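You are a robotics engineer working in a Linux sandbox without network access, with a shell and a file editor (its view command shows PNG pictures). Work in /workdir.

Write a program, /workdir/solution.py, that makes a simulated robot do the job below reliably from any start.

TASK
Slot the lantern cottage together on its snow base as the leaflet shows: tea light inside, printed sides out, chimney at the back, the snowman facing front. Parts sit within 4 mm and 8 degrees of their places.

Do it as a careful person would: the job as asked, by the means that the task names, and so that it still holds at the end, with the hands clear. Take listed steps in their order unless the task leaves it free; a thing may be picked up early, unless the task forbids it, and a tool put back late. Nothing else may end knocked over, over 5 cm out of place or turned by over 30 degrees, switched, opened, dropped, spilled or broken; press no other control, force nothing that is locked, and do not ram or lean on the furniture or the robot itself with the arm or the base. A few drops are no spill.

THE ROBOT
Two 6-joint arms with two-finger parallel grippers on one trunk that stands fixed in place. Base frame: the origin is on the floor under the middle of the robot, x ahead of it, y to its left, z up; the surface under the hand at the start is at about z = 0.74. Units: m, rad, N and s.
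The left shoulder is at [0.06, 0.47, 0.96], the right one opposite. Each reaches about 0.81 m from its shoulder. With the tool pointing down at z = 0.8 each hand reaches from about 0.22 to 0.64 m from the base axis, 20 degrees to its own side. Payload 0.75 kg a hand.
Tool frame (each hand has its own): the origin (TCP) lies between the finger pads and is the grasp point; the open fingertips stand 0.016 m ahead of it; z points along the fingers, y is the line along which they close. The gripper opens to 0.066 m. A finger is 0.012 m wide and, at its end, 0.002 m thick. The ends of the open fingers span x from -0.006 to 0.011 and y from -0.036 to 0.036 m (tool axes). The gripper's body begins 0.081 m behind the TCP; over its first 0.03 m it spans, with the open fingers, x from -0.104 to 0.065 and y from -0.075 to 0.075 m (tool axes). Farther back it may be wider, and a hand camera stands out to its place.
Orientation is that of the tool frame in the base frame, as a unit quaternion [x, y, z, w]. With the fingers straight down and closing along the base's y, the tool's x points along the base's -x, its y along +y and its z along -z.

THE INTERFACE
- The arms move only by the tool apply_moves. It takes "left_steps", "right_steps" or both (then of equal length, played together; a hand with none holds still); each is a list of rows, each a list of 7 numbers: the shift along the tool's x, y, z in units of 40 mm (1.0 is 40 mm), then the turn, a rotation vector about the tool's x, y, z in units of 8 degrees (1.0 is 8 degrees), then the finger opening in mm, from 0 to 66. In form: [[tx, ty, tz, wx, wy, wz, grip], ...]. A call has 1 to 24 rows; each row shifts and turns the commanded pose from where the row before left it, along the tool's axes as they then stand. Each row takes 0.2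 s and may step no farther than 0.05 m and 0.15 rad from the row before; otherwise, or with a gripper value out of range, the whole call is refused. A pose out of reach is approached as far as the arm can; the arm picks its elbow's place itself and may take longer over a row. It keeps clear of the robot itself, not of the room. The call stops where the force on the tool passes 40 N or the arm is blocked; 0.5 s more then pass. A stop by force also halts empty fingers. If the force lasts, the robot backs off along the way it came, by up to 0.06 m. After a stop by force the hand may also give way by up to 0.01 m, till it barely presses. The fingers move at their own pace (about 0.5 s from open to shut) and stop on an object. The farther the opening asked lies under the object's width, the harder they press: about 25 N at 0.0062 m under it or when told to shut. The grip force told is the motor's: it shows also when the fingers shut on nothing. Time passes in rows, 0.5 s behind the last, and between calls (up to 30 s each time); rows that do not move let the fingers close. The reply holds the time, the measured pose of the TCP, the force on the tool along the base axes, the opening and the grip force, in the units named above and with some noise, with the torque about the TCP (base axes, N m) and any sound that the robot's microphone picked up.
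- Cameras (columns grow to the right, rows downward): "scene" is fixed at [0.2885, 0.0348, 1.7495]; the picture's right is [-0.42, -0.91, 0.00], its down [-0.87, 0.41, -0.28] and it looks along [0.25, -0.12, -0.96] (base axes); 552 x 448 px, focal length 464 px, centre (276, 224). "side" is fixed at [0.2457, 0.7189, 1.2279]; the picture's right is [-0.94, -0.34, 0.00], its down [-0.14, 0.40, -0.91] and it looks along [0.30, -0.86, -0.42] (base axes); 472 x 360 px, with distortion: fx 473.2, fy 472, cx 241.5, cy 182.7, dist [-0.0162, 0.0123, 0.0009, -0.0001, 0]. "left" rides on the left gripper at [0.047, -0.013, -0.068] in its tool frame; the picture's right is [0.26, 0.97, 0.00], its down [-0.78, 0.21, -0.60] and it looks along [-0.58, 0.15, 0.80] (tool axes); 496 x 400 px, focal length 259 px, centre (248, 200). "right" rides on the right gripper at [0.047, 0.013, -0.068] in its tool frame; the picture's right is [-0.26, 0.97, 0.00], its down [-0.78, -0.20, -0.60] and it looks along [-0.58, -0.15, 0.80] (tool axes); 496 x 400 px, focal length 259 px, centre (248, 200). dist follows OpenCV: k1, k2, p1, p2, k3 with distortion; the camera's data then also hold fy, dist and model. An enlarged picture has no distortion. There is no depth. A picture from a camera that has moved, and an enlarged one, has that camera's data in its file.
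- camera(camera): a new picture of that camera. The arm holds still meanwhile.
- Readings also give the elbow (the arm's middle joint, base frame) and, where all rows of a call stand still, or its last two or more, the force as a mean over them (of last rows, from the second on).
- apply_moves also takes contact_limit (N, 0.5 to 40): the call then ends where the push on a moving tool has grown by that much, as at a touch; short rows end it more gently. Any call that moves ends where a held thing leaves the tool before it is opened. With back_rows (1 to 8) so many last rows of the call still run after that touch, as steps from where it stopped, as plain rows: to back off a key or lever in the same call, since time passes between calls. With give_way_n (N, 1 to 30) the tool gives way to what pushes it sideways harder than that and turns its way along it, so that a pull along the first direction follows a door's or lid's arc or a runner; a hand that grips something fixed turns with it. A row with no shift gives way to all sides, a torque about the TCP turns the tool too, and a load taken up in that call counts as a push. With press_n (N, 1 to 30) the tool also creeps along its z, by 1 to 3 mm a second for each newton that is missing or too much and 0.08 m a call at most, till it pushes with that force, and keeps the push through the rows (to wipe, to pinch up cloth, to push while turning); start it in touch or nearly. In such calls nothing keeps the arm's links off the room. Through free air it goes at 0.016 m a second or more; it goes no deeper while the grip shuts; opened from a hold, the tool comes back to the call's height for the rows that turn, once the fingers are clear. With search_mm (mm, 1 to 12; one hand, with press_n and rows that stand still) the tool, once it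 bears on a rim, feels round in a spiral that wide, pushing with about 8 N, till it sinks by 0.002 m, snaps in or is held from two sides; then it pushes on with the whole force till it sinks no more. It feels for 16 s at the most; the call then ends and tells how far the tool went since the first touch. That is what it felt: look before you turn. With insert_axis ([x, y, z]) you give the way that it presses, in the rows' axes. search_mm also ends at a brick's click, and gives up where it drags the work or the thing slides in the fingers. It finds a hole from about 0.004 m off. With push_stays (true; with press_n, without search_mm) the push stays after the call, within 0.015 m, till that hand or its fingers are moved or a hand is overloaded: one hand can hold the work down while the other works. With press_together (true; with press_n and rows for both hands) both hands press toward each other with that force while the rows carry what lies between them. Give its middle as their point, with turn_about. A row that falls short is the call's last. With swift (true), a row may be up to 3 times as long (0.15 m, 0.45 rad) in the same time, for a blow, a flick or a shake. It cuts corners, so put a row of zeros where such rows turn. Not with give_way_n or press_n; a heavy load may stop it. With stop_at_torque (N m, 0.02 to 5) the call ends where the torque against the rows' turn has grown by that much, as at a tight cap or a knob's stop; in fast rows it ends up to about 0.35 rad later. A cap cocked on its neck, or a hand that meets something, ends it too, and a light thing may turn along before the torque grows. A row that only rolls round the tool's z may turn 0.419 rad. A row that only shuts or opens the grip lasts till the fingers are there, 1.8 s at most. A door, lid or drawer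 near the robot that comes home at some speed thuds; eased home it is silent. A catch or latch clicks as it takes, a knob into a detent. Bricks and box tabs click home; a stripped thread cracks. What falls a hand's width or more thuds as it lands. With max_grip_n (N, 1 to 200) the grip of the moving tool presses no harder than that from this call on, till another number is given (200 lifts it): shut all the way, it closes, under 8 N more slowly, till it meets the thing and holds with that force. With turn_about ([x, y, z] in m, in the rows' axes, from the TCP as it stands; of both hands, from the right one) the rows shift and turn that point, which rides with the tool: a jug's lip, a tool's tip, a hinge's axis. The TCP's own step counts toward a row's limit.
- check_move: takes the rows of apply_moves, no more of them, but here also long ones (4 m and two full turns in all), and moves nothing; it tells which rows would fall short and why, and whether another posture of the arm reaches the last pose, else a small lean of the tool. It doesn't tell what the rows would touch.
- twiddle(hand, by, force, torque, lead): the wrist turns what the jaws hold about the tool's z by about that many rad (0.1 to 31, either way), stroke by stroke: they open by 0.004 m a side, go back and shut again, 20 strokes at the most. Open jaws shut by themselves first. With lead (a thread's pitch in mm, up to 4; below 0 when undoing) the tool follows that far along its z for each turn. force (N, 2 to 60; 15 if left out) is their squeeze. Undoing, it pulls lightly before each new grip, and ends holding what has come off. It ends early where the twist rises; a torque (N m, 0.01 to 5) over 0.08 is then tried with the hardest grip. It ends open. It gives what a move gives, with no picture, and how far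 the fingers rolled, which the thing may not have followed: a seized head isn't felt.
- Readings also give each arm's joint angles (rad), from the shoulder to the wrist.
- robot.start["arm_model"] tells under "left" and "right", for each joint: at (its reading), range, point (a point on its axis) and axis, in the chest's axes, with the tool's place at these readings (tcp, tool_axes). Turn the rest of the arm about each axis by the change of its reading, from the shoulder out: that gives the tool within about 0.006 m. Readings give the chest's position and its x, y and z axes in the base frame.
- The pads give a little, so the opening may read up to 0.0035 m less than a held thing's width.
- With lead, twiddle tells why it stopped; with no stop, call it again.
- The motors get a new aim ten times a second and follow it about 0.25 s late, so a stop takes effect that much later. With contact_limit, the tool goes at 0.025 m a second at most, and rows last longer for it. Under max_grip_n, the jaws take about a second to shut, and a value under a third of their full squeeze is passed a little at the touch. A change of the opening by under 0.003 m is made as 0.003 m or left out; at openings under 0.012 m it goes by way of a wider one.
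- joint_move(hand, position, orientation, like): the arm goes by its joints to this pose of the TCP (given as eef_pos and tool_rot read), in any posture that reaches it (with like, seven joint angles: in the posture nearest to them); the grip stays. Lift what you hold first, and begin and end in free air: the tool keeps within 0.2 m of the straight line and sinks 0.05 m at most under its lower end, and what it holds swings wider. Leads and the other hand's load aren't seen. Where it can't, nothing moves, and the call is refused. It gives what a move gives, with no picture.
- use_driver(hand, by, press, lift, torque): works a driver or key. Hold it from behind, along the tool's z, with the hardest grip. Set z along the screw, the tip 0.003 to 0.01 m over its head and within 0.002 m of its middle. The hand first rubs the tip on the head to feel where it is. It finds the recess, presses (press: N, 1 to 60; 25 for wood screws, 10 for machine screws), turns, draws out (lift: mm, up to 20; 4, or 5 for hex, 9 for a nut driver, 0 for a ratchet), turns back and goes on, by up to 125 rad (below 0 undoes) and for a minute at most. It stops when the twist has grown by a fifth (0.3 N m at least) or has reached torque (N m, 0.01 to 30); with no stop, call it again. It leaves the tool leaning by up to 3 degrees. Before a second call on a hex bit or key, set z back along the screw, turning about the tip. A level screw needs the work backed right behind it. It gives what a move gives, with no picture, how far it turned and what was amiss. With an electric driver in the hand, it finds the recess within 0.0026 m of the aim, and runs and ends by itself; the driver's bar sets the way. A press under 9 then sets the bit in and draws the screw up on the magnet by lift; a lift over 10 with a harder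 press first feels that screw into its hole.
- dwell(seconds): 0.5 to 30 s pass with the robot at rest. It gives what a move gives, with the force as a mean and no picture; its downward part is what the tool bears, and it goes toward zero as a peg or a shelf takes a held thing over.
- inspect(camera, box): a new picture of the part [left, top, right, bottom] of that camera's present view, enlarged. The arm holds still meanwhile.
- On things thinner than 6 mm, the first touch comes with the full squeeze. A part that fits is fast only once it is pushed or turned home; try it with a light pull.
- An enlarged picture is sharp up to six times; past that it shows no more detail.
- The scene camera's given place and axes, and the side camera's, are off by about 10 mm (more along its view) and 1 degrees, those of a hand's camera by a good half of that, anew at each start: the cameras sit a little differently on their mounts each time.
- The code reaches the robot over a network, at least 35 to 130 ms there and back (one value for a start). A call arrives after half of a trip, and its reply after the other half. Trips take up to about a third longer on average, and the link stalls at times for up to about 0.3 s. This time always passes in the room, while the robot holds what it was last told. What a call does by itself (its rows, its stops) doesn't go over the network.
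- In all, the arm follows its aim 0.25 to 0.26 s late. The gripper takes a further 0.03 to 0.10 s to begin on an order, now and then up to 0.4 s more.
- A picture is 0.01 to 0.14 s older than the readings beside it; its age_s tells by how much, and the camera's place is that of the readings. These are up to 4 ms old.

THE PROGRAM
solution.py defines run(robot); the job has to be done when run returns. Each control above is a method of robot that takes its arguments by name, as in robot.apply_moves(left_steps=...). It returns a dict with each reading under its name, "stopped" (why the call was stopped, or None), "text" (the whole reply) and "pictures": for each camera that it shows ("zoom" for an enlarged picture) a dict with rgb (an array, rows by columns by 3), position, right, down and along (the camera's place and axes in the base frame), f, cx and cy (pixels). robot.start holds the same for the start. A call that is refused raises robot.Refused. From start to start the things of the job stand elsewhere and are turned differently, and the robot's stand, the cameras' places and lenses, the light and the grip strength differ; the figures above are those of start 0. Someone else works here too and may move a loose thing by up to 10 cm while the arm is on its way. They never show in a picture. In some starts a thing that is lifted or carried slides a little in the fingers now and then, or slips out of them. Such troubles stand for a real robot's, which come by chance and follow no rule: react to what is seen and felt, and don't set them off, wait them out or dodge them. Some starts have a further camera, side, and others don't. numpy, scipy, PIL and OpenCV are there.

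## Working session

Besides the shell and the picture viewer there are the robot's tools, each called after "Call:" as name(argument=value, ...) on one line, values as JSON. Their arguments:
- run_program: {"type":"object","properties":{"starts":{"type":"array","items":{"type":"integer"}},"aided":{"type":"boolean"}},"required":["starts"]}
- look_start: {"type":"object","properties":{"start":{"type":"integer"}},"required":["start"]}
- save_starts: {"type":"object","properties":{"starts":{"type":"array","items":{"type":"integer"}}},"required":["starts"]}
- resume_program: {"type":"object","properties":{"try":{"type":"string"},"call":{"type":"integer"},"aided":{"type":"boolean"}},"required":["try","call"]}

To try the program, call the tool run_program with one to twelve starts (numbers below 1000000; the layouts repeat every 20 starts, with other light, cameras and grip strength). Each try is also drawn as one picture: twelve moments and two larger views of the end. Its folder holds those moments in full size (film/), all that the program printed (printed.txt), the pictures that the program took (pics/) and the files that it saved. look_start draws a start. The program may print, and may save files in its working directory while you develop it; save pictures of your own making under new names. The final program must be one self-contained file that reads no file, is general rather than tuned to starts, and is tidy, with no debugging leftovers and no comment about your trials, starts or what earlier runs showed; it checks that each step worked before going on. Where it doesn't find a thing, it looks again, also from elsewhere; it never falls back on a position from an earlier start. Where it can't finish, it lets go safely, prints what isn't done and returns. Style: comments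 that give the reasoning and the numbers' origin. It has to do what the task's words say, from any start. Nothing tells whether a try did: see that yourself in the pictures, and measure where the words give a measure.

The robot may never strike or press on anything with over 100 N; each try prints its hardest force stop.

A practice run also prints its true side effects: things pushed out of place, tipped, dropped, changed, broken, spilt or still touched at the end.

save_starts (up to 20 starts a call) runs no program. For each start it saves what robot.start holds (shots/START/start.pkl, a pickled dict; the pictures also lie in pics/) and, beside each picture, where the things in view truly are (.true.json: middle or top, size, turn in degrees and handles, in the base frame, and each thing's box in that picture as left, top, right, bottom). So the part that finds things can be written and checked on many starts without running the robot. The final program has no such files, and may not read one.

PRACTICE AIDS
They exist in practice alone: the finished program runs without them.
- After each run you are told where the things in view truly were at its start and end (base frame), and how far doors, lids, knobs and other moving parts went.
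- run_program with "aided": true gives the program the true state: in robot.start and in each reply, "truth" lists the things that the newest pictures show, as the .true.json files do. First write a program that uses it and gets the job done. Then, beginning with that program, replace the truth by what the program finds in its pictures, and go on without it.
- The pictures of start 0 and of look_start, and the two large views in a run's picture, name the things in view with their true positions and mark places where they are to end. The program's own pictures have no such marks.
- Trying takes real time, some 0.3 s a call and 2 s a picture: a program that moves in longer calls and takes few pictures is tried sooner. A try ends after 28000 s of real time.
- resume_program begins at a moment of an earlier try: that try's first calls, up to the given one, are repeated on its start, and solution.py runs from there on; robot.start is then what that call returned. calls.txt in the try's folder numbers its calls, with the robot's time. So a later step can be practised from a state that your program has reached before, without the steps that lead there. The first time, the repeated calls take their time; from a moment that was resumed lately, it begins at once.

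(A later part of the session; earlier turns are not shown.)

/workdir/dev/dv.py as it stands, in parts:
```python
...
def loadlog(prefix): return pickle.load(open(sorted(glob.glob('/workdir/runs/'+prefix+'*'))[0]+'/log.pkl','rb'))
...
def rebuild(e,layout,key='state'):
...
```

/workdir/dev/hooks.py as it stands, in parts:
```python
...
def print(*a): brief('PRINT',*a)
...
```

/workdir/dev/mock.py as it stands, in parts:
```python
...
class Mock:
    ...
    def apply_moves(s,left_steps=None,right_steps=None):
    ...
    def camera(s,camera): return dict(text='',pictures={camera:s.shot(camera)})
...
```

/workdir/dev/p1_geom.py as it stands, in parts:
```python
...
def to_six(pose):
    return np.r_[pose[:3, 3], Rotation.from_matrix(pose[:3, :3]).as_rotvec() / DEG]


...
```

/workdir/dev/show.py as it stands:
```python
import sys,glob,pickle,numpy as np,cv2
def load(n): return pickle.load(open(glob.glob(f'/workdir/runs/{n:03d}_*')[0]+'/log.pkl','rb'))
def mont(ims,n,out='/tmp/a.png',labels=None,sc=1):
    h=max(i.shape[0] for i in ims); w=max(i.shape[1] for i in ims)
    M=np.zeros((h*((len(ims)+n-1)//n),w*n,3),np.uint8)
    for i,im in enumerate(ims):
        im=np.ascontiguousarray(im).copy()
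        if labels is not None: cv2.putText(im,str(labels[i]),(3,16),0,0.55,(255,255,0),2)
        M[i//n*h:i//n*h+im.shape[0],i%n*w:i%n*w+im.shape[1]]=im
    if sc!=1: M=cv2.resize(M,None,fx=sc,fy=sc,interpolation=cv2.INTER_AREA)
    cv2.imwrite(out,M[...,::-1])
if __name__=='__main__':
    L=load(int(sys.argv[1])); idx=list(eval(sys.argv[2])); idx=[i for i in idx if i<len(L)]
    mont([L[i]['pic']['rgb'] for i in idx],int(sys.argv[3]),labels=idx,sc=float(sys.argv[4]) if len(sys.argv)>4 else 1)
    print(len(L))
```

```bash
cd /workdir; tail -12 runs/039_start1023/calls.txt | cut -c1-400; cat dev/ov.py; python3 dev/ov.py 039_start1023 "[98]" 1 2; ls runs/039_start1023/film runs/039_start1023/pics | tail -30
```

```text
330 635.4 s apply_moves
331 637.2 s apply_moves
332 638.2 s apply_moves
333 639.4 s apply_moves
334 641.4 s apply_moves
335 641.5 s camera
336 647.5 s apply_moves
337 647.6 s camera
338 650.9 s apply_moves
339 652.2 s apply_moves
340 655.0 s apply_moves
341 667.4 s apply_moves
import sys,glob,pickle; sys.path.insert(0,'/workdir/dev')
from show import mont
d=sorted(glob.glob('/workdir/runs/'+sys.argv[1]+'*'))[0]; L=pickle.load(open(d+'/log.pkl','rb')); idx=[i for i in eval(sys.argv[2]) if i<len(L)]
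raw=len(sys.argv)>5
mont([L[i]['pic']['rgb'] if raw else L[i]['overlay'] for i in idx],int(sys.argv[3]),labels=idx,sc=float(sys.argv[4]) if len(sys.argv)>4 else 1)
320_right.json
320_right.png
321_zoom.json
321_zoom.png
329_right.json
329_right.png
330_zoom.json
330_zoom.png
343_right.json
343_right.png
345_right.json
345_right.png
349_right.json
349_right.png
352_right.json
352_right.png
353_right.json
353_right.png
355_right.json
355_right.png
356_zoom.json
356_zoom.png
362_right.json
362_right.png
363_zoom.json
363_zoom.png
375_right.json
375_right.png
378_right.json
378_right.png
```

View /workdir/runs/039_start1023/film.png

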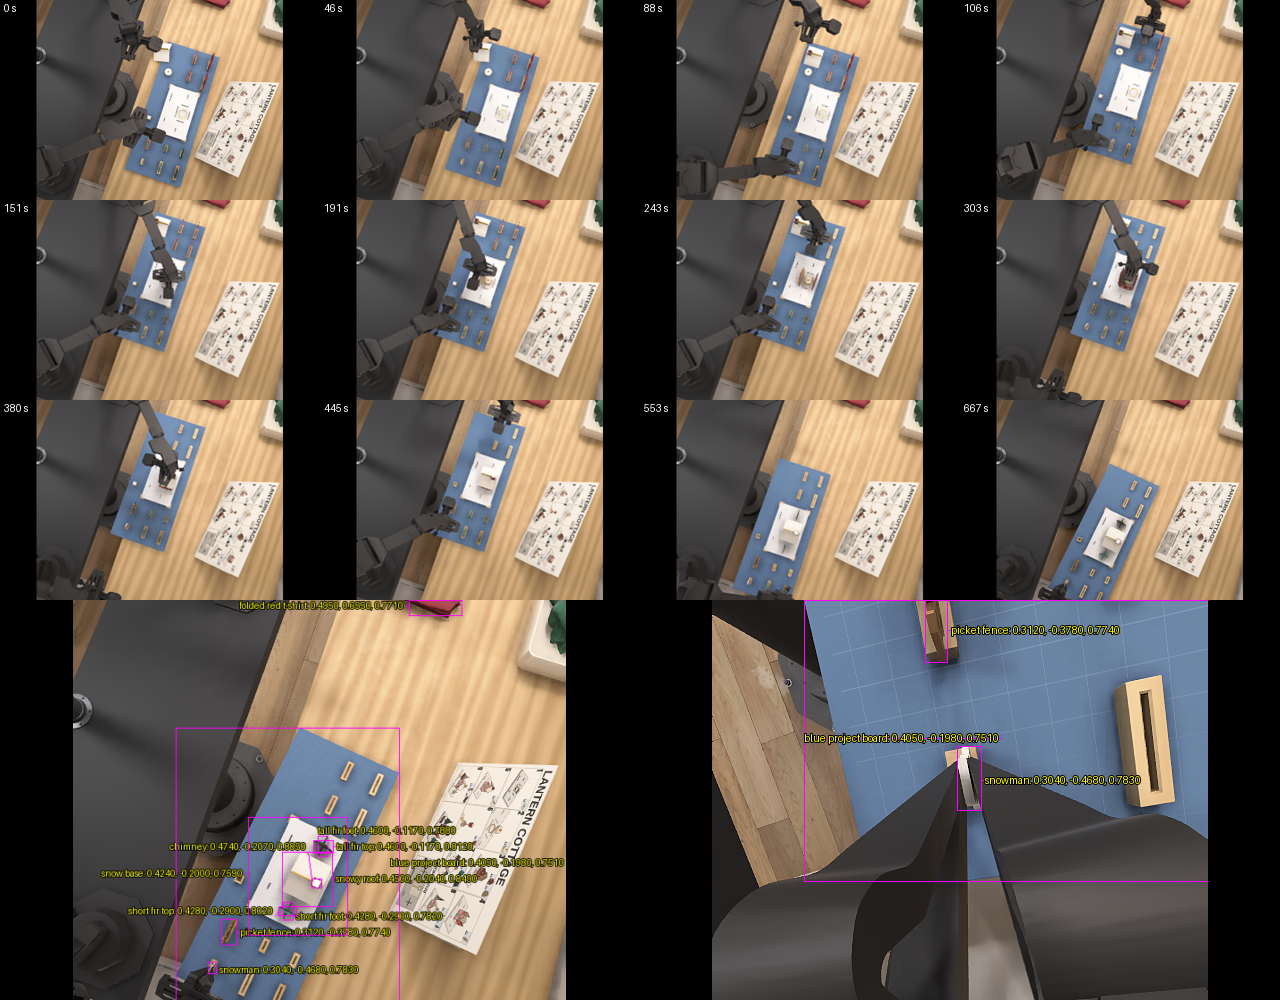

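View /tmp/a.png

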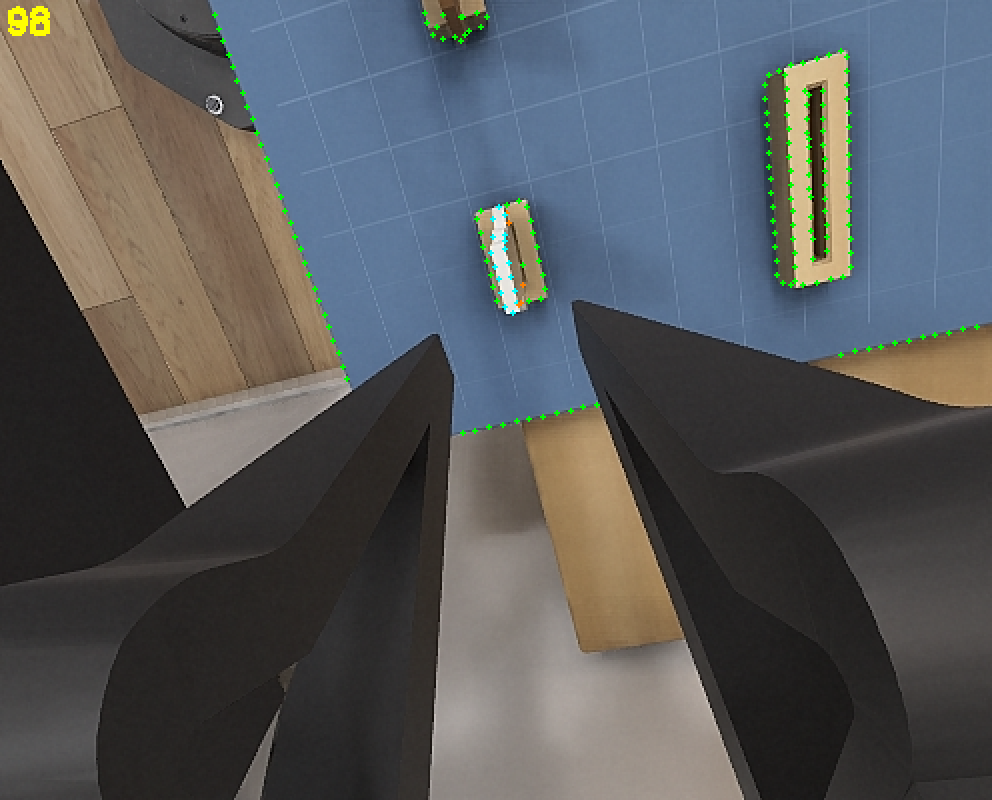

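```bash
cd /workdir; cat dev/p3_model.py; cat dev/dv.py
```

```text
# ---------------------------------------------------------------------------------------------
# The kit. Sizes and colours are measured from close pictures, places follow the leaflet's plan.
# The board's frame has its origin on the board's top under the middle of the snow base; x runs
# to the back and y to the left. Where the board and the loose things lie is found by looking.
# ---------------------------------------------------------------------------------------------

WHITE, BLUE, GOLD, TAN = (210, 210, 212), (81, 104, 135), (210, 162, 68), (166, 142, 110)
WOOD, DARK, BLACK, SHADE = (175, 145, 108), (100, 100, 102), (55, 54, 53), (85, 67, 48)
RED, GREEN, TEAL, BROWN = (165, 45, 56), (39, 82, 56), (70, 150, 145), (148, 104, 65)
CREAM, FLAME, STAR, CLAY = (221, 221, 214), (255, 195, 90), (235, 188, 70), (170, 115, 92)
BRICK, HARDBOARD, GREY, PALE = (146, 80, 59), (150, 115, 80), (150, 158, 178), (235, 232, 232)
SNOW, WINDOW = (255, 255, 255), (255, 240, 195)

TABLE_Z, RACK_TOP, RACK_DEPTH, BASE_TOP = -10.0, 13.0, 10.0, 14.5
BOARD_LOW, BOARD_HIGH = np.array([-160.0, -340.0]), np.array([120.0, 340.0])
TAB, SLOT_WIDTH, SLOT_PLAY = 9.0, 3.6, 0.7  # a tab's height; a slot's width and its extra length
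RING_X, SOCKET_X, SOCKET_TOP, PEG = 25.0, 24.0, 60.0, 9.5
CHIMNEY_RACK = (-125.0, -70.0)

# For each plate: its rack (x, y) and the width of what stands in the rack's slot.
RACKS = {"door gable": (80, 180, 56), "back gable": (80, 285, 44), "right wall": (0, 190, 36),
         "left wall": (0, 285, 36), "tall fir foot": (80, -185, 20), "short fir foot": (0, -185, 20),
         "tall fir top": (80, -280, 54), "short fir top": (0, -280, 46), "snowman": (-90, -280, 16),
         "fence": (-90, -190, 40)}

# The base's slots (x, y) and the turn that brings the print, which faces front in the rack, outside.
SLOTS = {"door gable": (-6.5, 0, 0), "back gable": (56.5, 0, 180), "right wall": (25, -40.5, 90),
         "left wall": (25, 40.5, -90), "tall fir foot": (25, 88, 0), "short fir foot": (15, -88, 0),
         "snowman": (-52, -55, 0), "fence": (-55, 60, 0)}

# Half of each plate's outline (y, z) from its shoulder up. A fir's foot has its slit at the top,
# and its top has it at the bottom.
GABLE, WALL = [(42, 0), (42, 61), (0, 96)], [(29, 0), (29, 60.5)]
OUTLINES = {
    "door gable": GABLE, "back gable": GABLE, "right wall": WALL, "left wall": WALL,
    "tall fir foot": [(27, 0), (27, 9.5), (17.3, 31), (21.6, 31), (11.4, 55), (2.8, 55), (1.8, 54), (1.8, 28)],
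    "short fir foot": [(23, 0), (23, 7), (14.5, 24.4), (18.4, 24.4), (9.8, 43), (2.8, 43), (1.8, 42), (1.8, 21.6)],
    "tall fir top": [(1.8, 29.5), (1.8, 1), (2.8, 0), (27, 0), (27, 10.3), (17.3, 32), (21.6, 32), (10.8, 57.4),
                     (14.6, 57.4), (3.2, 78.8)],
    "short fir top": [(1.8, 23.5), (1.8, 1), (2.8, 0), (23, 0), (23, 8.7), (14.9, 25.4), (18.4, 25.4), (9.4, 45.4),
                      (12.6, 45.4), (3.2, 58.8)],
    "snowman": [(11.2, 0), (11.2, 1), (13.9, 4.8), (15.1, 10.9), (13.8, 17.2), (7.8, 24.2), (10.1, 30.9),
                (9.4, 35.3), (7.6, 37.5), (7.6, 49.5)],
    "fence": [(32, 0), (32, 27), (28, 31), (24, 27), (24, 22), (18, 22), (18, 27), (14, 31), (10, 27), (10, 22),
              (4, 22), (4, 27), (0, 31)]}
STAR_OUTLINE = [(9.1, 0), (6.5, 7.1), (10.1, 12.2), (3.8, 13.1), (0, 18.2)]

# The patches of the prints that stand out: the range of y, the range of z and the colour.
SNOW_STRIP = 2.8  # along the foot of the house
PRINTS = {
    "door gable": [(-36, -18, 18.5, 40.5, WINDOW), (18, 36, 18.5, 40.5, WINDOW), (-12, 12, 0, 45.5, SNOW),
                   (-10, 10, 0, 43.5, GREEN)],
    "back gable": [(-9, 9, 20.5, 42.5, WINDOW)],
    "right wall": [(-24, -6, 20.5, 42.5, WINDOW), (6, 24, 20.5, 42.5, WINDOW)],
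    "left wall": [(-24, -6, 20.5, 42.5, WINDOW), (6, 24, 20.5, 42.5, WINDOW)],
    "snowman": [(-7.6, 7.6, 39, 49.5, BLACK), (-7.8, 7.8, 22.5, 26, RED), (-8, -4, 14, 22.5, RED)]}


def mirrored(half):
    return list(half) + [(-y, z) for y, z in half[::-1] if y]


def slab(half, x0, x1, rim, front=None, back=None):
    """A mirrored outline (y, z), drawn out along x."""
    outline = np.array(mirrored(half), float)
    low, high = (np.c_[np.full(len(outline), x), outline] for x in (x0, x1))
    shape = Shape().prism(low, high, rim, top=back, bottom=front)
    shape.thin = True
    return shape


def plate_shape(name):
    """A 3 mm plate. Its origin is the middle of its shoulder, and its print faces -x."""
    outline, tab = OUTLINES[name], RACKS[name][2] / 2
    colour = GREEN if "tall" in name else TEAL if "short" in name else {"snowman": PALE, "fence": BROWN}.get(name, RED)
    if name not in SLOTS:
        star = slab(STAR_OUTLINE, -1.5, 1.5, colour, STAR, STAR)
        return slab(outline, -1.5, 1.5, colour).add(star, shift(z=outline[-1][1]))
    foot = [(tab, -TAB), (tab, 0), outline[0]]
    shape = slab(foot + outline[1:], -1.5, 1.5, colour, back=colour if "fir" in name else TAN)
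    patches = [(mirrored(foot + [(outline[0][0], SNOW_STRIP)]), SNOW)] * (colour == RED)
    patches += [([(y0, z0), (y1, z0), (y1, z1), (y0, z1)], paint) for y0, y1, z0, z1, paint in PRINTS.get(name, ())]
    for layer, (patch, paint) in enumerate(patches):  # each lies a hair's breadth over the last
        shape.face([(-1.505 - 0.005 * layer, y, z) for y, z in patch[::-1]], paint)
    return shape


def holder(size, hole, z0, z1, floor, colour, x, y):
    """A block with a chamfered hole."""
    shape = Shape()
    mouth = sink_slot(shape, *hole, z1, floor, colour, SHADE, x, y)
    return shape.prism(rect(*size, z0, x, y), rect(*size, z1, x, y), colour, holes=[mouth])


def board_shape():
    shape = block(*(BOARD_HIGH - BOARD_LOW), TABLE_Z, 0, HARDBOARD, *(BOARD_HIGH + BOARD_LOW) / 2, top=BLUE)
    for i, j in ((-1, -1), (-1, 1), (1, -1), (1, 1)):  # the corner blocks that hold the base
        shape.add(block(4.2, 22.4, 0, 8.2, TAN, i * 78.1, j * 116))
        shape.add(block(18.2, 4.2, 0, 8.2, TAN, i * 66.9, j * 125.1))
    for x, y, width in RACKS.values():
        shape.add(holder((15.6, width + 13.7), (SLOT_WIDTH, width + SLOT_PLAY), 0, RACK_TOP, 3, TAN, x, y))
    return shape.add(holder((19.8, 19.8), (11.8, 11.8), 0, RACK_TOP, 3, TAN, *CHIMNEY_RACK))


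def base_shape():
    shape, mouths = Shape(), []
    for name, (x, y, yaw) in SLOTS.items():
        size = (SLOT_WIDTH, RACKS[name][2] + SLOT_PLAY)[::-1 if yaw % 180 else 1]
        mouths.append(sink_slot(shape, *size, BASE_TOP, BASE_TOP - 10, (200, 200, 203), DARK, x, y))
    return shape.prism(rect(150, 244, 0), rect(150, 244, BASE_TOP), GREY, top=WHITE, holes=mouths)


def ring_shape():
    shape = Shape().face(circle(19, BASE_TOP + 0.1, RING_X), DARK)  # it lies in the tea light's shadow
    ring = [circle(r, BASE_TOP + z, RING_X) for r, z in ((22.4, 0), (22.4, 4), (19.5, 4), (19, 3.5), (19, 0))]
    for outer, inner in zip(ring, ring[1:]):
        shape.band(outer, inner, GOLD)
    return shape


def roof_shape():
    """Its origin lies midway between the eaves, and its ridge runs along x, to the chimney's socket."""
    shape = slab([(0, 41.9), (50, 0), (50, 4.2), (0, 45.8)], -40, 40, WHITE)
    shape.add(block(49, 3, 43, 59.7, GOLD, -11.5))
    return shape.add(holder((19.8, 19.8), (11.8, 11.8), 34, SOCKET_TOP, SOCKET_TOP - 11, CLAY, SOCKET_X, 0))


def tea_light_shape():
    shape = Shape().prism(circle(18, 0), circle(18, 17), np.multiply(CREAM, 1.6), top=CREAM)  # its side glows
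    flame = [circle(r, z, corners=8) for r, z in ((2.3, 17), (4.3, 22), (3.2, 27), (0.4, 33))]
    for low, high in zip(flame, flame[1:]):
        shape.band(low, high, FLAME)
    return shape


def chimney_shape():
    """Its origin is where the peg leaves the body."""
    return block(16, 16, 0, 29 - PEG, BRICK, top=WHITE, bottom=(175, 175, 177)).add(block(11, 11, -PEG, 0, TAN))


# The gripper, in the tool's frame. A finger is given by its sections: z, the range of x, how far
# its inner face recedes on the -x side, and its thickness.
FINGERTIP = 16.0
FINGER = [(16, -5, 5, 0, 1.6), (-14, -15.8, 10.6, 3, 15.4), (-30, -21, 15, 4.5, 23), (-40, -25, 21, 5.5, 26),
          (-62, -32, 21, 7.7, 26)]
SCREEN = FINGER[1:3] + [(-40, -25, 21, 5.5, 30), (-62, -32, 21, 7.7, 44)]  # what it and its slider hide from the camera


def finger_shape(sign, sections):
    loops = [np.array([[x0, sign * y, z], [x1, sign * y / 6, z], [x1, sign * t, z], [x0, sign * t, z]])[::sign]
             for z, x0, x1, y, t in sections]
    shape = Shape().face(loops[0], BLACK).face(loops[-1][::-1], BLACK)
    for high, low in zip(loops, loops[1:]):
        for i in range(4):  # its sides are twisted, so each is made of two triangles
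            shape.face([low[i - 1], low[i], high[i]], BLACK).face([low[i - 1], high[i], high[i - 1]], BLACK)
    return shape


def wrist_shape():
    """The finger rail, the housing on one side of it and the camera on the other."""
    shape = block(60, 150, -125, -81, BLACK, -5).add(block(104, 64, -140, -81, BLACK, -52))
    return shape.add(block(40, 64, -110, -56, BLACK, 45))


import sys,glob,pickle,time,os
D='/workdir/dev/'; sys.path.insert(0,D)
for f in sorted(glob.glob(D+'p[1-9]_*.py')): exec(compile(open(f).read(),f,'exec'))
from show import load,mont
np.set_printoptions(precision=2,suppress=True,linewidth=170)
def campose(p):
    return squared_up(frame(np.c_[p['right'],p['down'],p['along']],np.array(p['position'])*1000))
def overlay(pic,bodies,fit=None,up=1):
    im=cv2.resize(pic.rgb,None,fx=up,fy=up,interpolation=cv2.INTER_CUBIC)
    if fit is None:
        for b,place,way,step in pic.marks(bodies):
            for u in pic.traced(b,place,way)[1]:
                u=np.rint((u+.5)*up-.5).astype(int); im[u[1],u[0]]=(255,0,255) if up==1 else (255,255,0)
    else:
        for m in fit.matches:
            if 1:
                uv=pic.traced(*m[:3])[1]; miss=fit.misses(*m[:4])[2]
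                for u,e,s in zip(uv,miss,m[4]):
                    cv2.circle(im,tuple(np.rint((u+.5)*up-.5).astype(int)),1,(0,255,0) if abs(e)<1.5 and s>.25 else (255,0,255),-1)
    return im
def synth(pic,bodies):
    ids,o,p,c=pic.draw(bodies); return c[ids].clip(0,255).astype('u1')
def rectify(pic,P,a0,a1,b0,b1,sc=6,grid=10,gain=1.0,shape=None):
    """plane: P's y (to the left) and z (up), at P's x=0"""
    a,b=np.meshgrid(np.arange(a1,a0,-1/sc),np.arange(b1,b0,-1/sc))
    uv=pic.project(apply(P,np.stack([0*a,a,b],-1))).astype('f4')
    im=cv2.remap(pic.rgb,uv,None,cv2.INTER_CUBIC)
    im=(255*(im/255.)**(1/gain)).astype('u1')
    o=im.copy()
    for k in range(int(np.ceil(a0/grid))*grid,int(a1)+1,grid):
        x=int(round((a1-k)*sc)); cv2.line(o,(x,0),(x,9999),(255,255,255)); cv2.putText(im,str(k),(x+1,im.shape[0]-3),0,.35,(255,255,0))
    for k in range(int(np.ceil(b0/grid))*grid,int(b1)+1,grid):
        y=int(round((b1-k)*sc)); cv2.line(o,(0,y),(9999,y),(255,255,255)); cv2.putText(im,str(k),(0,y-1),0,.35,(255,255,0))
    im=cv2.addWeighted(im,.75,o,.25,0)
    if shape is not None:
        for e in shape.edges():
            if (e[:,0]<0).all(): cv2.line(im,*[tuple(np.rint(np.array([(a1-p[1])*sc,(b1-p[2])*sc])*8).astype(int)) for p in e],(255,0,255),1,cv2.LINE_AA,3)
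    return im
def views(L,B):
    """group pictures by camera pose"""
    cams={}; pics=[]
    for e in L:
        p=e['pic']; key=(e['cam'],e['r']['t'] if e['cam'] in('left','right') else 0)
        if key not in cams:
            cams[key]=Node(inverse(B)@campose(p),name=e['cam']); cams[key].read=cams[key].pose.copy(); cams[key].r=e['r']; cams[key].pics=[]
        pics.append(Picture(p,cams[key])); cams[key].pics.append(pics[-1])
    return list(cams.values()),pics
BASES={0:(570,-40),1:(420,-40),2:(470,-90),3:(520,-40),7:(520,-140),10:(470,-140),13:(520,-40),18:(520,-40),14:(470,-90),16:(470,-90),15:(520,-90),17:(570,-40),19:(420,-90)}
def base_of(i): return BASES.get(i%20,(470,-40))
class _R:
    def __init__(s,i): s.start=pickle.load(open(f'/workdir/shots/{i%20}/start.pkl','rb'))
def loadlog(prefix): return pickle.load(open(sorted(glob.glob('/workdir/runs/'+prefix+'*'))[0]+'/log.pkl','rb'))
_C={}
def rebuild(e,layout,key='state'):
    import copy
    if 'sc' not in _C: _C['sc']=Scene(Rig(_R(layout),np.eye(4)))
    sc=_C['sc']; rig=sc.rig; st=e[key]; sc.__dict__.pop('look',None)
    rig.reckoner.__dict__.update(copy.deepcopy(st['reck'])); sc.base.pose=st['base'].copy()
    for a in rig.arms:
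        d=st['arms'][a.side]; a.joints=d['joints'].copy(); a.hand.pose=d['hand'].copy(); a.camera.pose=d['mount'].copy(); a.opening=d['opening']; a.aim=d.get("aim"); a.sag=d.get("sag"); a.grip=d.get("grip")
        for sg,t in zip((1,-1),a.tips): t.pose=shift(y=sg*a.opening/2)
    for n,(pose,par,known,placed,*spread) in st["parts"].items():
        p=sc.parts[n]; p.pose=pose.copy(); p.parent={None:None,'left hand':rig.left.hand,'right hand':rig.right.hand}[par]; p.known=known; p.placed=placed; p.spread=spread[0] if spread else p.spread
    arm=rig.arms[e['side']=='right']
    return sc,arm,Picture(e['pic'],arm.camera)
def truth_of(e,key):
    return [t for t in (e['truth'] or []) if key in t['name']]
```

```bash
cd /workdir; cat > /tmp/q.py <<'E'
exec(open('/workdir/dev/dv.py').read())
L=loadlog('039_start1023'); e=L[98]
sc,arm,pic=rebuild(e,3,'after')
print('board',to_six(sc.rig.reckoner.board),'home',to_six(e['home']))
print('joints',arm.joints, 'limits',arm.link.limits.T)
print('hand',arm.hand.pose)
print('world',sc.rig.reckoner.board@arm.hand.pose)
print('shoulder',arm.link.shoulder)
for t in e['truth']: print(t['name'],{k:v for k,v in t.items() if k not in('name','box')})
E
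python3 /tmp/q.py 2>&1 | cut -c1-250 | head -40
cp solution.py /tmp/sol_hooked.py
cat > solution.py <<'E'
import numpy as np
def show(tag,r):
    print(tag,r.get('t'),'pos',r['right_eef_pos'],'F',r['right_contact_force'],'T',r['right_torque'],'open',r['right_opening'],r['right_finger_force'],'q',r['right_joint angles'],'elbow',r['right_elbow'],r.get('stopped'))
    for t in r.get('truth') or []:
        if 'board' in t['name'] or 'snowman' in t['name']: print('   ',{k:v for k,v in t.items() if k!='box'})
def run(robot):
    show('start',robot.start)
    show('dwell',robot.dwell(seconds=0.5))
    for c in ('right','scene'): show(c,robot.camera(camera=c))
    r=robot.apply_moves(right_steps=[[0,0,0,0,0,0,0]]*2); show('shut',r); print(r['text'])
    for c in ('right','scene'): show(c,robot.camera(camera=c))
    r=robot.apply_moves(right_steps=[[0,0,0,0,0,0,20]]*3); show('open',r)
    r=robot.apply_moves(right_steps=[[0,0,-.25,0,0,0,20]]*4); show('back',r)
    for c in ('right','scene'): show(c,robot.camera(camera=c))
E
```

```text
board [ 406.86 -171.26  752.91   -0.07   -0.46   -0.38] home [523.33 -38.87 749.56  -0.1   -0.03   0.03]
joints [-10.42  -1.37 138.57  18.58  47.33  63.28] limits [[-175. -104.    2. -175. -105. -175.]
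 [ 175.   70.  178.  175.  126.  175.]]
hand [[   0.      1.      0.01  -90.3 ]
 [   0.96   -0.01    0.27 -293.07]
 [   0.27    0.     -0.96   99.65]
 [   0.      0.      0.      1.  ]]
world [[   0.01    1.      0.02  313.82]
 [   0.96   -0.01    0.27 -463.6 ]
 [   0.27    0.01   -0.96  852.16]
 [   0.      0.      0.      1.  ]]
shoulder [  60.  -470.1  960.1]
back gable {'centre': [0.462, -0.173, 0.809], 'size': [0.084, 0.003, 0.105], 'yaw': 90.0, 'tilt': 0, 'foot_top_z': [0.756, 0.861]}
door gable {'centre': [0.399, -0.173, 0.809], 'size': [0.084, 0.003, 0.105], 'yaw': -90.0, 'tilt': 0, 'foot_top_z': [0.756, 0.861]}
side wall {'centre': [0.431, -0.133, 0.79], 'size': [0.058, 0.003, 0.069], 'yaw': 180.0, 'tilt': 0, 'foot_top_z': [0.756, 0.825]}
side wall {'centre': [0.43, -0.213, 0.79], 'size': [0.058, 0.003, 0.069], 'yaw': 0.0, 'tilt': 0, 'foot_top_z': [0.756, 0.825]}
tall fir foot {'centre': [0.431, -0.085, 0.788], 'size': [0.054, 0.003, 0.064], 'yaw': -90.0, 'tilt': 0, 'foot_top_z': [0.756, 0.82]}
tall fir top {'centre': [0.43, -0.085, 0.813], 'size': [0.054, 0.003, 0.097], 'yaw': 0.0, 'tilt': 1, 'foot_top_z': [0.764, 0.861]}
short fir foot {'centre': [0.419, -0.261, 0.782], 'size': [0.046, 0.003, 0.052], 'yaw': -90.0, 'tilt': 2, 'foot_top_z': [0.756, 0.808]}
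short fir top {'centre': [0.419, -0.261, 0.802], 'size': [0.046, 0.003, 0.077], 'yaw': 0.0, 'tilt': 0, 'foot_top_z': [0.764, 0.841]}
picket fence {'centre': [0.314, -0.362, 0.774], 'size': [0.064, 0.003, 0.04], 'yaw': -90.0, 'tilt': 0, 'foot_top_z': [0.754, 0.794]}
snowman {'centre': [0.313, -0.452, 0.783], 'size': [0.03, 0.003, 0.058], 'yaw': -90.0, 'tilt': 0, 'foot_top_z': [0.754, 0.812]}
battery tea light {'centre': [0.431, -0.173, 0.781], 'size': [0.036, 0.036, 0.034], 'yaw': -95.0, 'tilt': 0, 'foot_top_z': [0.764, 0.798]}
snowy roof {'centre': [0.43, -0.173, 0.849], 'size': [0.1, 0.08, 0.06], 'yaw': -90.0, 'tilt': 0, 'foot_top_z': [0.819, 0.879]}
chimney {'centre': [0.454, -0.173, 0.885], 'size': [0.016, 0.016, 0.029], 'yaw': -179.0, 'tilt': 0, 'foot_top_z': [0.87, 0.899]}
blue project board {'centre': [0.385, -0.172, 0.751], 'size': [0.68, 0.28, 0.023], 'yaw': -90.0, 'tilt': 0, 'foot_top_z': [0.74, 0.763]}
snow base {'centre': [0.406, -0.173, 0.759], 'size': [0.244, 0.15, 0.018], 'yaw': -90.0, 'tilt': 0, 'foot_top_z': [0.75, 0.768]}
folded red t-shirt {'centre': [0.495, 0.655, 0.771], 'size': [0.189, 0.229, 0.021], 'yaw': -89.0, 'tilt': 0, 'foot_top_z': [0.761, 0.782]}
```

Call:
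resume_program(try="039_start1023", call=338, aided=true)

```text
start 1023: the program crashed; ended at 652 s after 2 calls; force stops 0; side effects: none; picture: runs/040_start1023/film.png
truly, at the start (base frame, m): back gable middle [0.6, 0.245, 0.807], turned -90.0 degrees; door gable middle [0.6, 0.14, 0.807], turned -90.0 degrees; side wall middle [0.52, 0.245, 0.788], turned -90.0 degrees; side wall middle [0.52, 0.15, 0.788], turned -90.0 degrees; tall fir foot middle [0.6, -0.225, 0.786], turned -90.0 degrees; tall fir top middle [0.6, -0.32, 0.801], turned -90.0 degrees; short fir foot middle [0.52, -0.225, 0.78], turned -90.0 degrees; short fir top middle [0.52, -0.32, 0.791], turned -90.0 degrees; picket fence middle [0.43, -0.23, 0.774], turned -90.0 degrees; snowman middle [0.43, -0.32, 0.783], turned -90.0 degrees; battery tea light middle [0.413, 0.14, 0.767], turned -139.0 degrees; snowy roof middle [0.349, 0.234, 0.778], turned 99.0 degrees; chimney middle [0.395, -0.11, 0.768], turned -90.0 degrees; snow base middle [0.52, -0.04, 0.759], turned -90.0 degrees; blue project board middle [0.5, -0.04, 0.751], turned -90.0 degrees
truly, at the end (base frame, m): back gable middle [0.462, -0.173, 0.809], turned 90.0 degrees; door gable middle [0.399, -0.173, 0.809], turned -90.0 degrees; side wall middle [0.431, -0.133, 0.79], turned 180.0 degrees; side wall middle [0.43, -0.213, 0.79], turned 0.0 degrees; tall fir foot middle [0.431, -0.085, 0.788], turned -90.0 degrees; tall fir top middle [0.43, -0.085, 0.813], turned 0.0 degrees; short fir foot middle [0.419, -0.261, 0.782], turned -90.0 degrees; short fir top middle [0.419, -0.261, 0.802], turned 0.0 degrees; picket fence middle [0.314, -0.362, 0.774], turned -90.0 degrees; snowman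 middle [0.313, -0.452, 0.783], turned -90.0 degrees; battery tea light middle [0.431, -0.173, 0.781], turned -95.0 degrees; snowy roof middle [0.43, -0.173, 0.849], turned -90.0 degrees; chimney middle [0.454, -0.173, 0.885], turned -179.0 degrees; blue project board middle [0.385, -0.172, 0.751], turned -90.0 degrees; snow base middle [0.406, -0.173, 0.759], turned -90.0 degrees; folded red t-shirt middle [0.495, 0.655, 0.771], turned -89.0 degrees
start 650.9 pos [0.3107, -0.4575, 0.802] F [0.8, -0.2, 3.8] T [0.06, 0.22, 0.11] open 0.0247 0.0 q [-0.138, 0.127, 0.0, 2.452, 0.398, 0.653, 1.037] elbow [0.157, -0.4829, 1.2499] None
    {'name': 'snowman', 'centre': [0.313, -0.452, 0.783], 'size': [0.03, 0.003, 0.058], 'yaw': -90.0, 'tilt': 0, 'foot_top_z': [0.754, 0.812]}
    {'name': 'blue project board', 'centre': [0.385, -0.172, 0.751], 'size': [0.68, 0.28, 0.023], 'yaw': -90.0, 'tilt': 0, 'foot_top_z': [0.74, 0.763]}
dwell 652.0 pos [0.3105, -0.4574, 0.8019] F [0.8, 0.0, 3.7] T [0.07, 0.23, 0.13] open 0.0247 0.0 q [-0.138, 0.129, 0.0, 2.452, 0.398, 0.653, 1.037] elbow [0.157, -0.4829, 1.2499] None
    {'name': 'snowman', 'centre': [0.313, -0.452, 0.783], 'size': [0.03, 0.003, 0.058], 'yaw': -90.0, 'tilt': 0, 'foot_top_z': [0.754, 0.812]}
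    {'name': 'blue project board', 'centre': [0.385, -0.172, 0.751], 'size': [0.68, 0.28, 0.023], 'yaw': -90.0, 'tilt': 0, 'foot_top_z': [0.74, 0.763]}
Traceback (most recent call last):
  File "solution.py", line 9, in run
    for c in ('right','scene'): show(c,robot.camera(camera=c))
                                ~~~~^^^^^^^^^^^^^^^^^^^^^^^^^^
  File "solution.py", line 3, in show
    print(tag,r.get('t'),'pos',r['right_eef_pos'],'F',r['right_contact_force'],'T',r['right_torque'],'open',r['right_opening'],r['right_finger_force'],'q',r['right_joint angles'],'elbow',r['right_elbow'],r.get('stopped'))
                               ~^^^^^^^^^^^^^^^^^
KeyError: 'right_eef_pos'
```

```bash
cd /workdir; cat > solution.py <<'E'
import numpy as np
def show(tag,r):
    print(tag,r.get('t'),'pos',r['right_eef_pos'],'F',r['right_contact_force'],'T',r['right_torque'],'open',r['right_opening'],r['right_finger_force'],'q',r['right_joint angles'],r.get('stopped'))
def pics(robot):
    for c in ('right','scene'):
        r=robot.camera(camera=c)
    for t in r.get('truth') or []:
        if 'board' in t['name'] or 'snowman' in t['name']: print('   ',t['name'],t['centre'],t['yaw'],t['tilt'])
def run(robot):
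    show('start',robot.start)
    pics(robot)
    r=robot.apply_moves(right_steps=[[0,0,0,0,0,0,0]]*2); show('shut',r); print(r['text'])
    pics(robot)
    r=robot.dwell(seconds=0.5); show('dwell',r)
    r=robot.apply_moves(right_steps=[[0,0,0,0,0,0,20]]*3); show('open',r)
    r=robot.apply_moves(right_steps=[[0,0,-.25,0,0,0,20]]*4); show('back',r)
    pics(robot)
E
```

```text
(no output)
```

Call:
resume_program(try="039_start1023", call=338, aided=true)

```text
start 1023: the program ran to its end; ended at 656 s after 10 calls; force stops 0; side effects: none; picture: runs/041_start1023/film.png
truly, at the start (base frame, m): back gable middle [0.6, 0.245, 0.807], turned -90.0 degrees; door gable middle [0.6, 0.14, 0.807], turned -90.0 degrees; side wall middle [0.52, 0.245, 0.788], turned -90.0 degrees; side wall middle [0.52, 0.15, 0.788], turned -90.0 degrees; tall fir foot middle [0.6, -0.225, 0.786], turned -90.0 degrees; tall fir top middle [0.6, -0.32, 0.801], turned -90.0 degrees; short fir foot middle [0.52, -0.225, 0.78], turned -90.0 degrees; short fir top middle [0.52, -0.32, 0.791], turned -90.0 degrees; picket fence middle [0.43, -0.23, 0.774], turned -90.0 degrees; snowman middle [0.43, -0.32, 0.783], turned -90.0 degrees; battery tea light middle [0.413, 0.14, 0.767], turned -139.0 degrees; snowy roof middle [0.349, 0.234, 0.778], turned 99.0 degrees; chimney middle [0.395, -0.11, 0.768], turned -90.0 degrees; snow base middle [0.52, -0.04, 0.759], turned -90.0 degrees; blue project board middle [0.5, -0.04, 0.751], turned -90.0 degrees
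truly, at the end (base frame, m): back gable middle [0.462, -0.173, 0.809], turned 90.0 degrees; door gable middle [0.399, -0.172, 0.809], turned -90.0 degrees; side wall middle [0.431, -0.133, 0.79], turned 180.0 degrees; tall fir foot middle [0.431, -0.085, 0.788], turned -90.0 degrees; tall fir top middle [0.43, -0.085, 0.813], turned 0.0 degrees; short fir foot middle [0.419, -0.261, 0.782], turned -90.0 degrees; short fir top middle [0.419, -0.261, 0.802], turned 0.0 degrees; picket fence middle [0.314, -0.362, 0.774], turned -90.0 degrees; snowman middle [0.314, -0.452, 0.783], turned -90.0 degrees; snowy roof middle [0.43, -0.173, 0.849], turned -90.0 degrees; chimney middle [0.454, -0.173, 0.885], turned -179.0 degrees; blue project board middle [0.385, -0.172, 0.751], turned -90.0 degrees; snow base middle [0.406, -0.173, 0.759], turned -90.0 degrees; folded red t-shirt middle [0.495, 0.655, 0.771], turned -89.0 degrees; folded red t-shirt middle [0.505, 0.659, 0.75], turned -91.0 degrees
start 650.9 pos [0.3107, -0.4575, 0.802] F [0.8, -0.2, 3.8] T [0.06, 0.22, 0.11] open 0.0247 0.0 q [-0.138, 0.127, 0.0, 2.452, 0.398, 0.653, 1.037] None
    snowman [0.313, -0.452, 0.783] -90.0 0
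    blue project board [0.385, -0.172, 0.751] -90.0 0
shut 652.3 pos [0.3111, -0.4571, 0.8018] F [1.6, -3.1, 6.8] T [0.08, 0.24, 0.12] open 0.0019 26.0 q [-0.138, 0.129, 0.0, 2.454, 0.405, 0.649, 1.03] None
t: 652.3
left_eef_pos: [0.3017, 0.4464, 0.9816]
left_tool_rot: [-0.005, 1.0, -0.012, 0.006]
left_contact_force: [0.7, -0.5, 0.2]
left_mean force: [0.05, -0.01, 0.14]
left_torque: [0.01, -0.01, 0.01]
left_opening: 0.0319
left_finger_force: 0.0
left_joint angles: [0.079, -0.356, 0.0, 2.199, 0.024, 1.286, 0.08]
left_elbow: [0.011, 0.474, 1.2621]
right_eef_pos: [0.3111, -0.4571, 0.8018]
right_tool_rot: [0.678, 0.725, 0.084, -0.089]
right_contact_force: [1.6, -3.1, 6.8]
right_mean force: [1.28, -1.49, 6.09]
right_torque: [0.08, 0.24, 0.12]
right_opening: 0.0019
right_finger_force: 26.0
right_joint angles: [-0.138, 0.129, 0.0, 2.454, 0.405, 0.649, 1.03]
right_elbow: [0.157, -0.4829, 1.2499]
right joints allow a turn about the tool's z of: [1.92, -4.014]
chest position: [-0.0001, 0.0001, 0.9601]
chest axes: [[1.0, 0.0, 0.0001], [0.0, 1.0, 0.0], [-0.0001, 0.0, 1.0]]
    snowman [0.314, -0.452, 0.783] -90.0 1
    blue project board [0.385, -0.172, 0.751] -90.0 0
dwell 653.5 pos [0.3113, -0.4568, 0.8019] F [1.7, -2.0, 7.7] T [0.07, 0.23, 0.11] open 0.0019 26.0 q [-0.138, 0.129, 0.0, 2.454, 0.407, 0.649, 1.03] None
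open 654.9 pos [0.3109, -0.4568, 0.8014] F [-0.1, -0.6, 2.1] T [0.04, 0.03, -0.01] open 0.0198 0.1 q [-0.138, 0.131, 0.0, 2.454, 0.407, 0.649, 1.03] None
back 656.2 pos [0.3049, -0.4637, 0.8349] F [0.1, 0.8, -5.7] T [-0.09, -0.19, -0.11] open 0.0198 0.0 q [-0.168, 0.017, 0.0, 2.431, 0.333, 0.806, 1.089] None
    snowman [0.314, -0.452, 0.783] -90.0 0
    blue project board [0.385, -0.172, 0.751] -90.0 0
```

```bash
cd /workdir; cat > solution.py <<'E'
import numpy as np
def show(tag,r):
    print(tag,r.get('t'),'pos',r['right_eef_pos'],'F',r['right_contact_force'],'T',r['right_torque'],'open',r['right_opening'],r['right_finger_force'],'q',r['right_joint angles'],r.get('stopped'))
def pics(robot):
    for c in ('right','scene'):
        r=robot.camera(camera=c)
    for t in r.get('truth') or []:
        if 'board' in t['name'] or 'snowman' in t['name']: print('   ',t['name'],t['centre'],t['yaw'],t['tilt'])
def run(robot):
    show('start',robot.start)
    pics(robot)
    r=robot.dwell(seconds=0.5); show('dwell',r)
    for k in range(2):
        r=robot.apply_moves(right_steps=[[0,0,0,0,0,0,20]]*3); show('open',r)
    pics(robot)
    r=robot.apply_moves(right_steps=[[0,0,-.25,0,0,0,20]]*4); show('back',r)
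    pics(robot)
E
```

```text
(no output)
```

Call:
resume_program(try="039_start1023", call=339, aided=true)

```text
start 1023: the program ran to its end; ended at 660 s after 10 calls; force stops 4, the hardest at 40 N; side effects: none; picture: runs/042_start1023/film.png
truly, at the start (base frame, m): back gable middle [0.6, 0.245, 0.807], turned -90.0 degrees; door gable middle [0.6, 0.14, 0.807], turned -90.0 degrees; side wall middle [0.52, 0.245, 0.788], turned -90.0 degrees; side wall middle [0.52, 0.15, 0.788], turned -90.0 degrees; tall fir foot middle [0.6, -0.225, 0.786], turned -90.0 degrees; tall fir top middle [0.6, -0.32, 0.801], turned -90.0 degrees; short fir foot middle [0.52, -0.225, 0.78], turned -90.0 degrees; short fir top middle [0.52, -0.32, 0.791], turned -90.0 degrees; picket fence middle [0.43, -0.23, 0.774], turned -90.0 degrees; snowman middle [0.43, -0.32, 0.783], turned -90.0 degrees; battery tea light middle [0.413, 0.14, 0.767], turned -139.0 degrees; snowy roof middle [0.349, 0.234, 0.778], turned 99.0 degrees; chimney middle [0.395, -0.11, 0.768], turned -90.0 degrees; snow base middle [0.52, -0.04, 0.759], turned -90.0 degrees; blue project board middle [0.5, -0.04, 0.751], turned -90.0 degrees
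truly, at the end (base frame, m): back gable middle [0.474, -0.184, 0.809], turned 87.0 degrees; door gable middle [0.411, -0.181, 0.809], turned -93.0 degrees; side wall middle [0.444, -0.142, 0.79], turned 177.0 degrees; tall fir foot middle [0.446, -0.095, 0.788], turned -93.0 degrees; tall fir top middle [0.446, -0.095, 0.812], turned -4.0 degrees; short fir foot middle [0.428, -0.27, 0.782], turned -93.0 degrees; short fir top middle [0.428, -0.27, 0.802], turned -3.0 degrees; picket fence middle [0.32, -0.367, 0.774], turned -93.0 degrees; snowman middle [0.318, -0.458, 0.782], turned -87.0 degrees; snowy roof middle [0.443, -0.182, 0.849], turned -93.0 degrees; chimney middle [0.466, -0.183, 0.885], turned 178.0 degrees; blue project board middle [0.398, -0.181, 0.751], turned -93.0 degrees; snow base middle [0.418, -0.182, 0.759], turned -93.0 degrees; folded red t-shirt middle [0.495, 0.655, 0.771], turned -89.0 degrees; folded red t-shirt middle [0.505, 0.659, 0.75], turned -91.0 degrees
start 652.2 pos [0.3112, -0.4589, 0.8047] F [-19.9, -9.4, 40.6] T [-0.95, 4.83, 2.57] open 0.0023 23.6 q [-0.176, 0.122, 0.0, 2.457, 0.461, 0.667, 0.956] stopped in row 1 (right hand): the force on the tool passed its limit at 40 N (the readings are from after the stop); the commanded pose is now the measured one
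    snowman [0.317, -0.456, 0.783] -87.0 1
    blue project board [0.393, -0.178, 0.752] -92.0 0
dwell 655.6 pos [0.3126, -0.4626, 0.8088] F [-13.9, -1.8, 21.6] T [-0.01, 3.6, 2.16] open 0.0042 28.4 q [-0.257, 0.129, 0.0, 2.457, 0.579, 0.714, 0.813] stopped (right hand): the force on the tool passed its limit at 40 N (the readings are from after the stop); the commanded pose is now the measured one
open 656.8 pos [0.3126, -0.4628, 0.809] F [3.8, -1.9, 0.3] T [-0.12, 0.18, -0.1] open 0.0042 3.5 q [-0.265, 0.131, 0.0, 2.457, 0.59, 0.717, 0.791] stopped in row 1 (right hand): the force on the tool passed its limit at 40 N (the readings are from after the stop); the commanded pose is now the measured one
open 657.4 pos [0.3142, -0.4627, 0.8098] F [-0.4, 0.5, 2.7] T [-0.01, 0.0, 0.07] open 0.0053 0.1 q [-0.271, 0.131, 0.0, 2.457, 0.607, 0.719, 0.796] stopped in row 1 (right hand): the force on the tool passed its limit at 40 N (the readings are from after the stop); the commanded pose is now the measured one
    snowman [0.319, -0.458, 0.782] -88.0 2
    blue project board [0.398, -0.181, 0.751] -93.0 0
back 659.4 pos [0.3074, -0.4757, 0.8436] F [0.0, -0.2, -5.7] T [-0.1, -0.15, -0.14] open 0.0198 0.0 q [-0.328, 0.021, 0.0, 2.428, 0.506, 0.873, 0.871] None
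    snowman [0.318, -0.458, 0.782] -87.0 1
    blue project board [0.398, -0.181, 0.751] -93.0 0
```

```bash
cd /workdir; mkdir -p bak/i; cp dev/p[1-9]_*.py dev/hooks.py bak/i/; cat dev/ed.py; cat dev/mk.sh dev/final.sh; grep -n "barred" dev/p*.py; sed -n '/def register/,/def measure/p' dev/p7_scene.py
```

```text
import glob
def _f(f): return glob.glob('/workdir/dev/'+f+'*')[0] if not f.endswith('.py') else '/workdir/dev/'+f
def sub(f,a,b):
    f=_f(f); s=open(f).read(); assert s.count(a)==1,(f,a,s.count(a)); open(f,'w').write(s.replace(a,b))
def cut(f,a,b,new):
    """replace from a up to (not including) b; b None: to the end"""
    f=_f(f); s=open(f).read(); assert s.count(a)==1,(f,a,s.count(a)); i=s.index(a); j=len(s) if b is None else s.index(b,i+1); open(f,'w').write(s[:i]+new+s[j:])
#!/bin/bash
cd /workdir; cat dev/p[1-8]_*.py ${1:-dev/p9_job.py} dev/hooks.py > solution.py; python3 -c "import solution"
#!/bin/bash
cd /workdir; cat dev/p[1-9]_*.py > solution.py; python3 -c "import solution"
dev/p6_arm.py:142:    def barred(self, pose):
dev/p6_arm.py:151:        if not 200 < np.linalg.norm(reach) < STRETCH or self.barred(pose):
dev/p8_skills.py:30:                    and not arm.barred(pose))
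    def register(self, arm, picture, unsure, tries=2):
        """Fits the hand and the base to a picture. False if too few edges are where they should be."""
        expectation = self.reckoner.expect(arm)
        free = {arm.hand: expectation[2], self.base: np.multiply(FLAT, [0.4, 0.4, 1, 1, 1, 0.15])}
        prior, mount = {node: node.pose.copy() for node in free}, arm.camera.pose.copy()
        # On the base, the tea light hardly stands out, and the house's plates tip over at a touch.
        unsure = [*unsure, *(part for part in list(self.parts.values())[:5] if floor_under(part.world()[:3, 3]) > 0)]
        bodies = [body.blunt() if body in unsure else body for body in self.bodies(arm)]
        fixed = [body for body in self.things() if not body.rides_on(arm.hand)]
        sigmas = np.sqrt(np.diag(expectation[2]))
        doubt = 2.5 * picture.f * (sigmas[:2].max() / arm.camera.world()[2, 3] + sigmas[3:].max() * DEG)  # px
        near = int(6 + picture.f / 130)
        best, poses, least = None, prior, 0.5
        for search in (doubt, 2 * doubt + 2 * near)[:tries]:
            if search > 1.3 * near:
                roll = 2 * sigmas[5] + 1
                picture.aim_camera(bodies, int(min(search, 110)), np.linspace(-roll, roll, 2 * int(roll / 2) + 1)
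                                   if roll > 2 else (0,))
                arm.hand.pose, arm.camera.pose = arm.camera.world() @ inverse(mount), mount.copy()
            rounds = (2 * near,) * int(search > 4 * near) + (near, near // 2 + 1, 3)
            fit = Fit(picture, bodies, free, rounds, prior)
            share, hits = fit.support(fixed)
            if share > least and hits > (4 if share > 0.85 else 10):  # a held part may hide nearly all
                best, poses, least = fit, {node: node.pose for node in free}, share + 0.05
            for node in free:
                node.pose = prior[node].copy()
            if least > 0.72:
                break
        for node in free:
            node.pose = poses[node]
        if best:
            change = to_six(inverse(prior[arm.hand]) @ arm.hand.pose)
            self.reckoner.learn(arm, expectation, change, best.spread(arm.hand))
        return best is not None

    def look(self, arm, unsure=(), point=None, zoom=1):
        """Takes a picture and fits the hand to it. An enlarged one may follow, which refines that if it can."""
        for _ in range(3):
            picture = self.snap(arm)
            if self.register(arm, picture, unsure):
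                if zoom > 1:
                    picture = self.snap(arm, point, zoom)
                    self.register(arm, picture, unsure, 1)
                return picture
            self.reckoner.doubt_board(6, 1)
        raise Trouble("the board isn't seen where it should be")

    def scenery(self, arm, part):
        """All but this part, as things that only hide it or stand behind it."""
        return [body.blunt() for body in self.bodies(arm) if body is not part]

    def measure(self, picture, arm, part, guesses, spread):
```

Call:
save_starts(starts=[1023])

```text
shots/1023: start.pkl, pics/000_scene.true.json, pics/000_right.true.json, pics/000_left.true.json, pics/000_side.true.json
```

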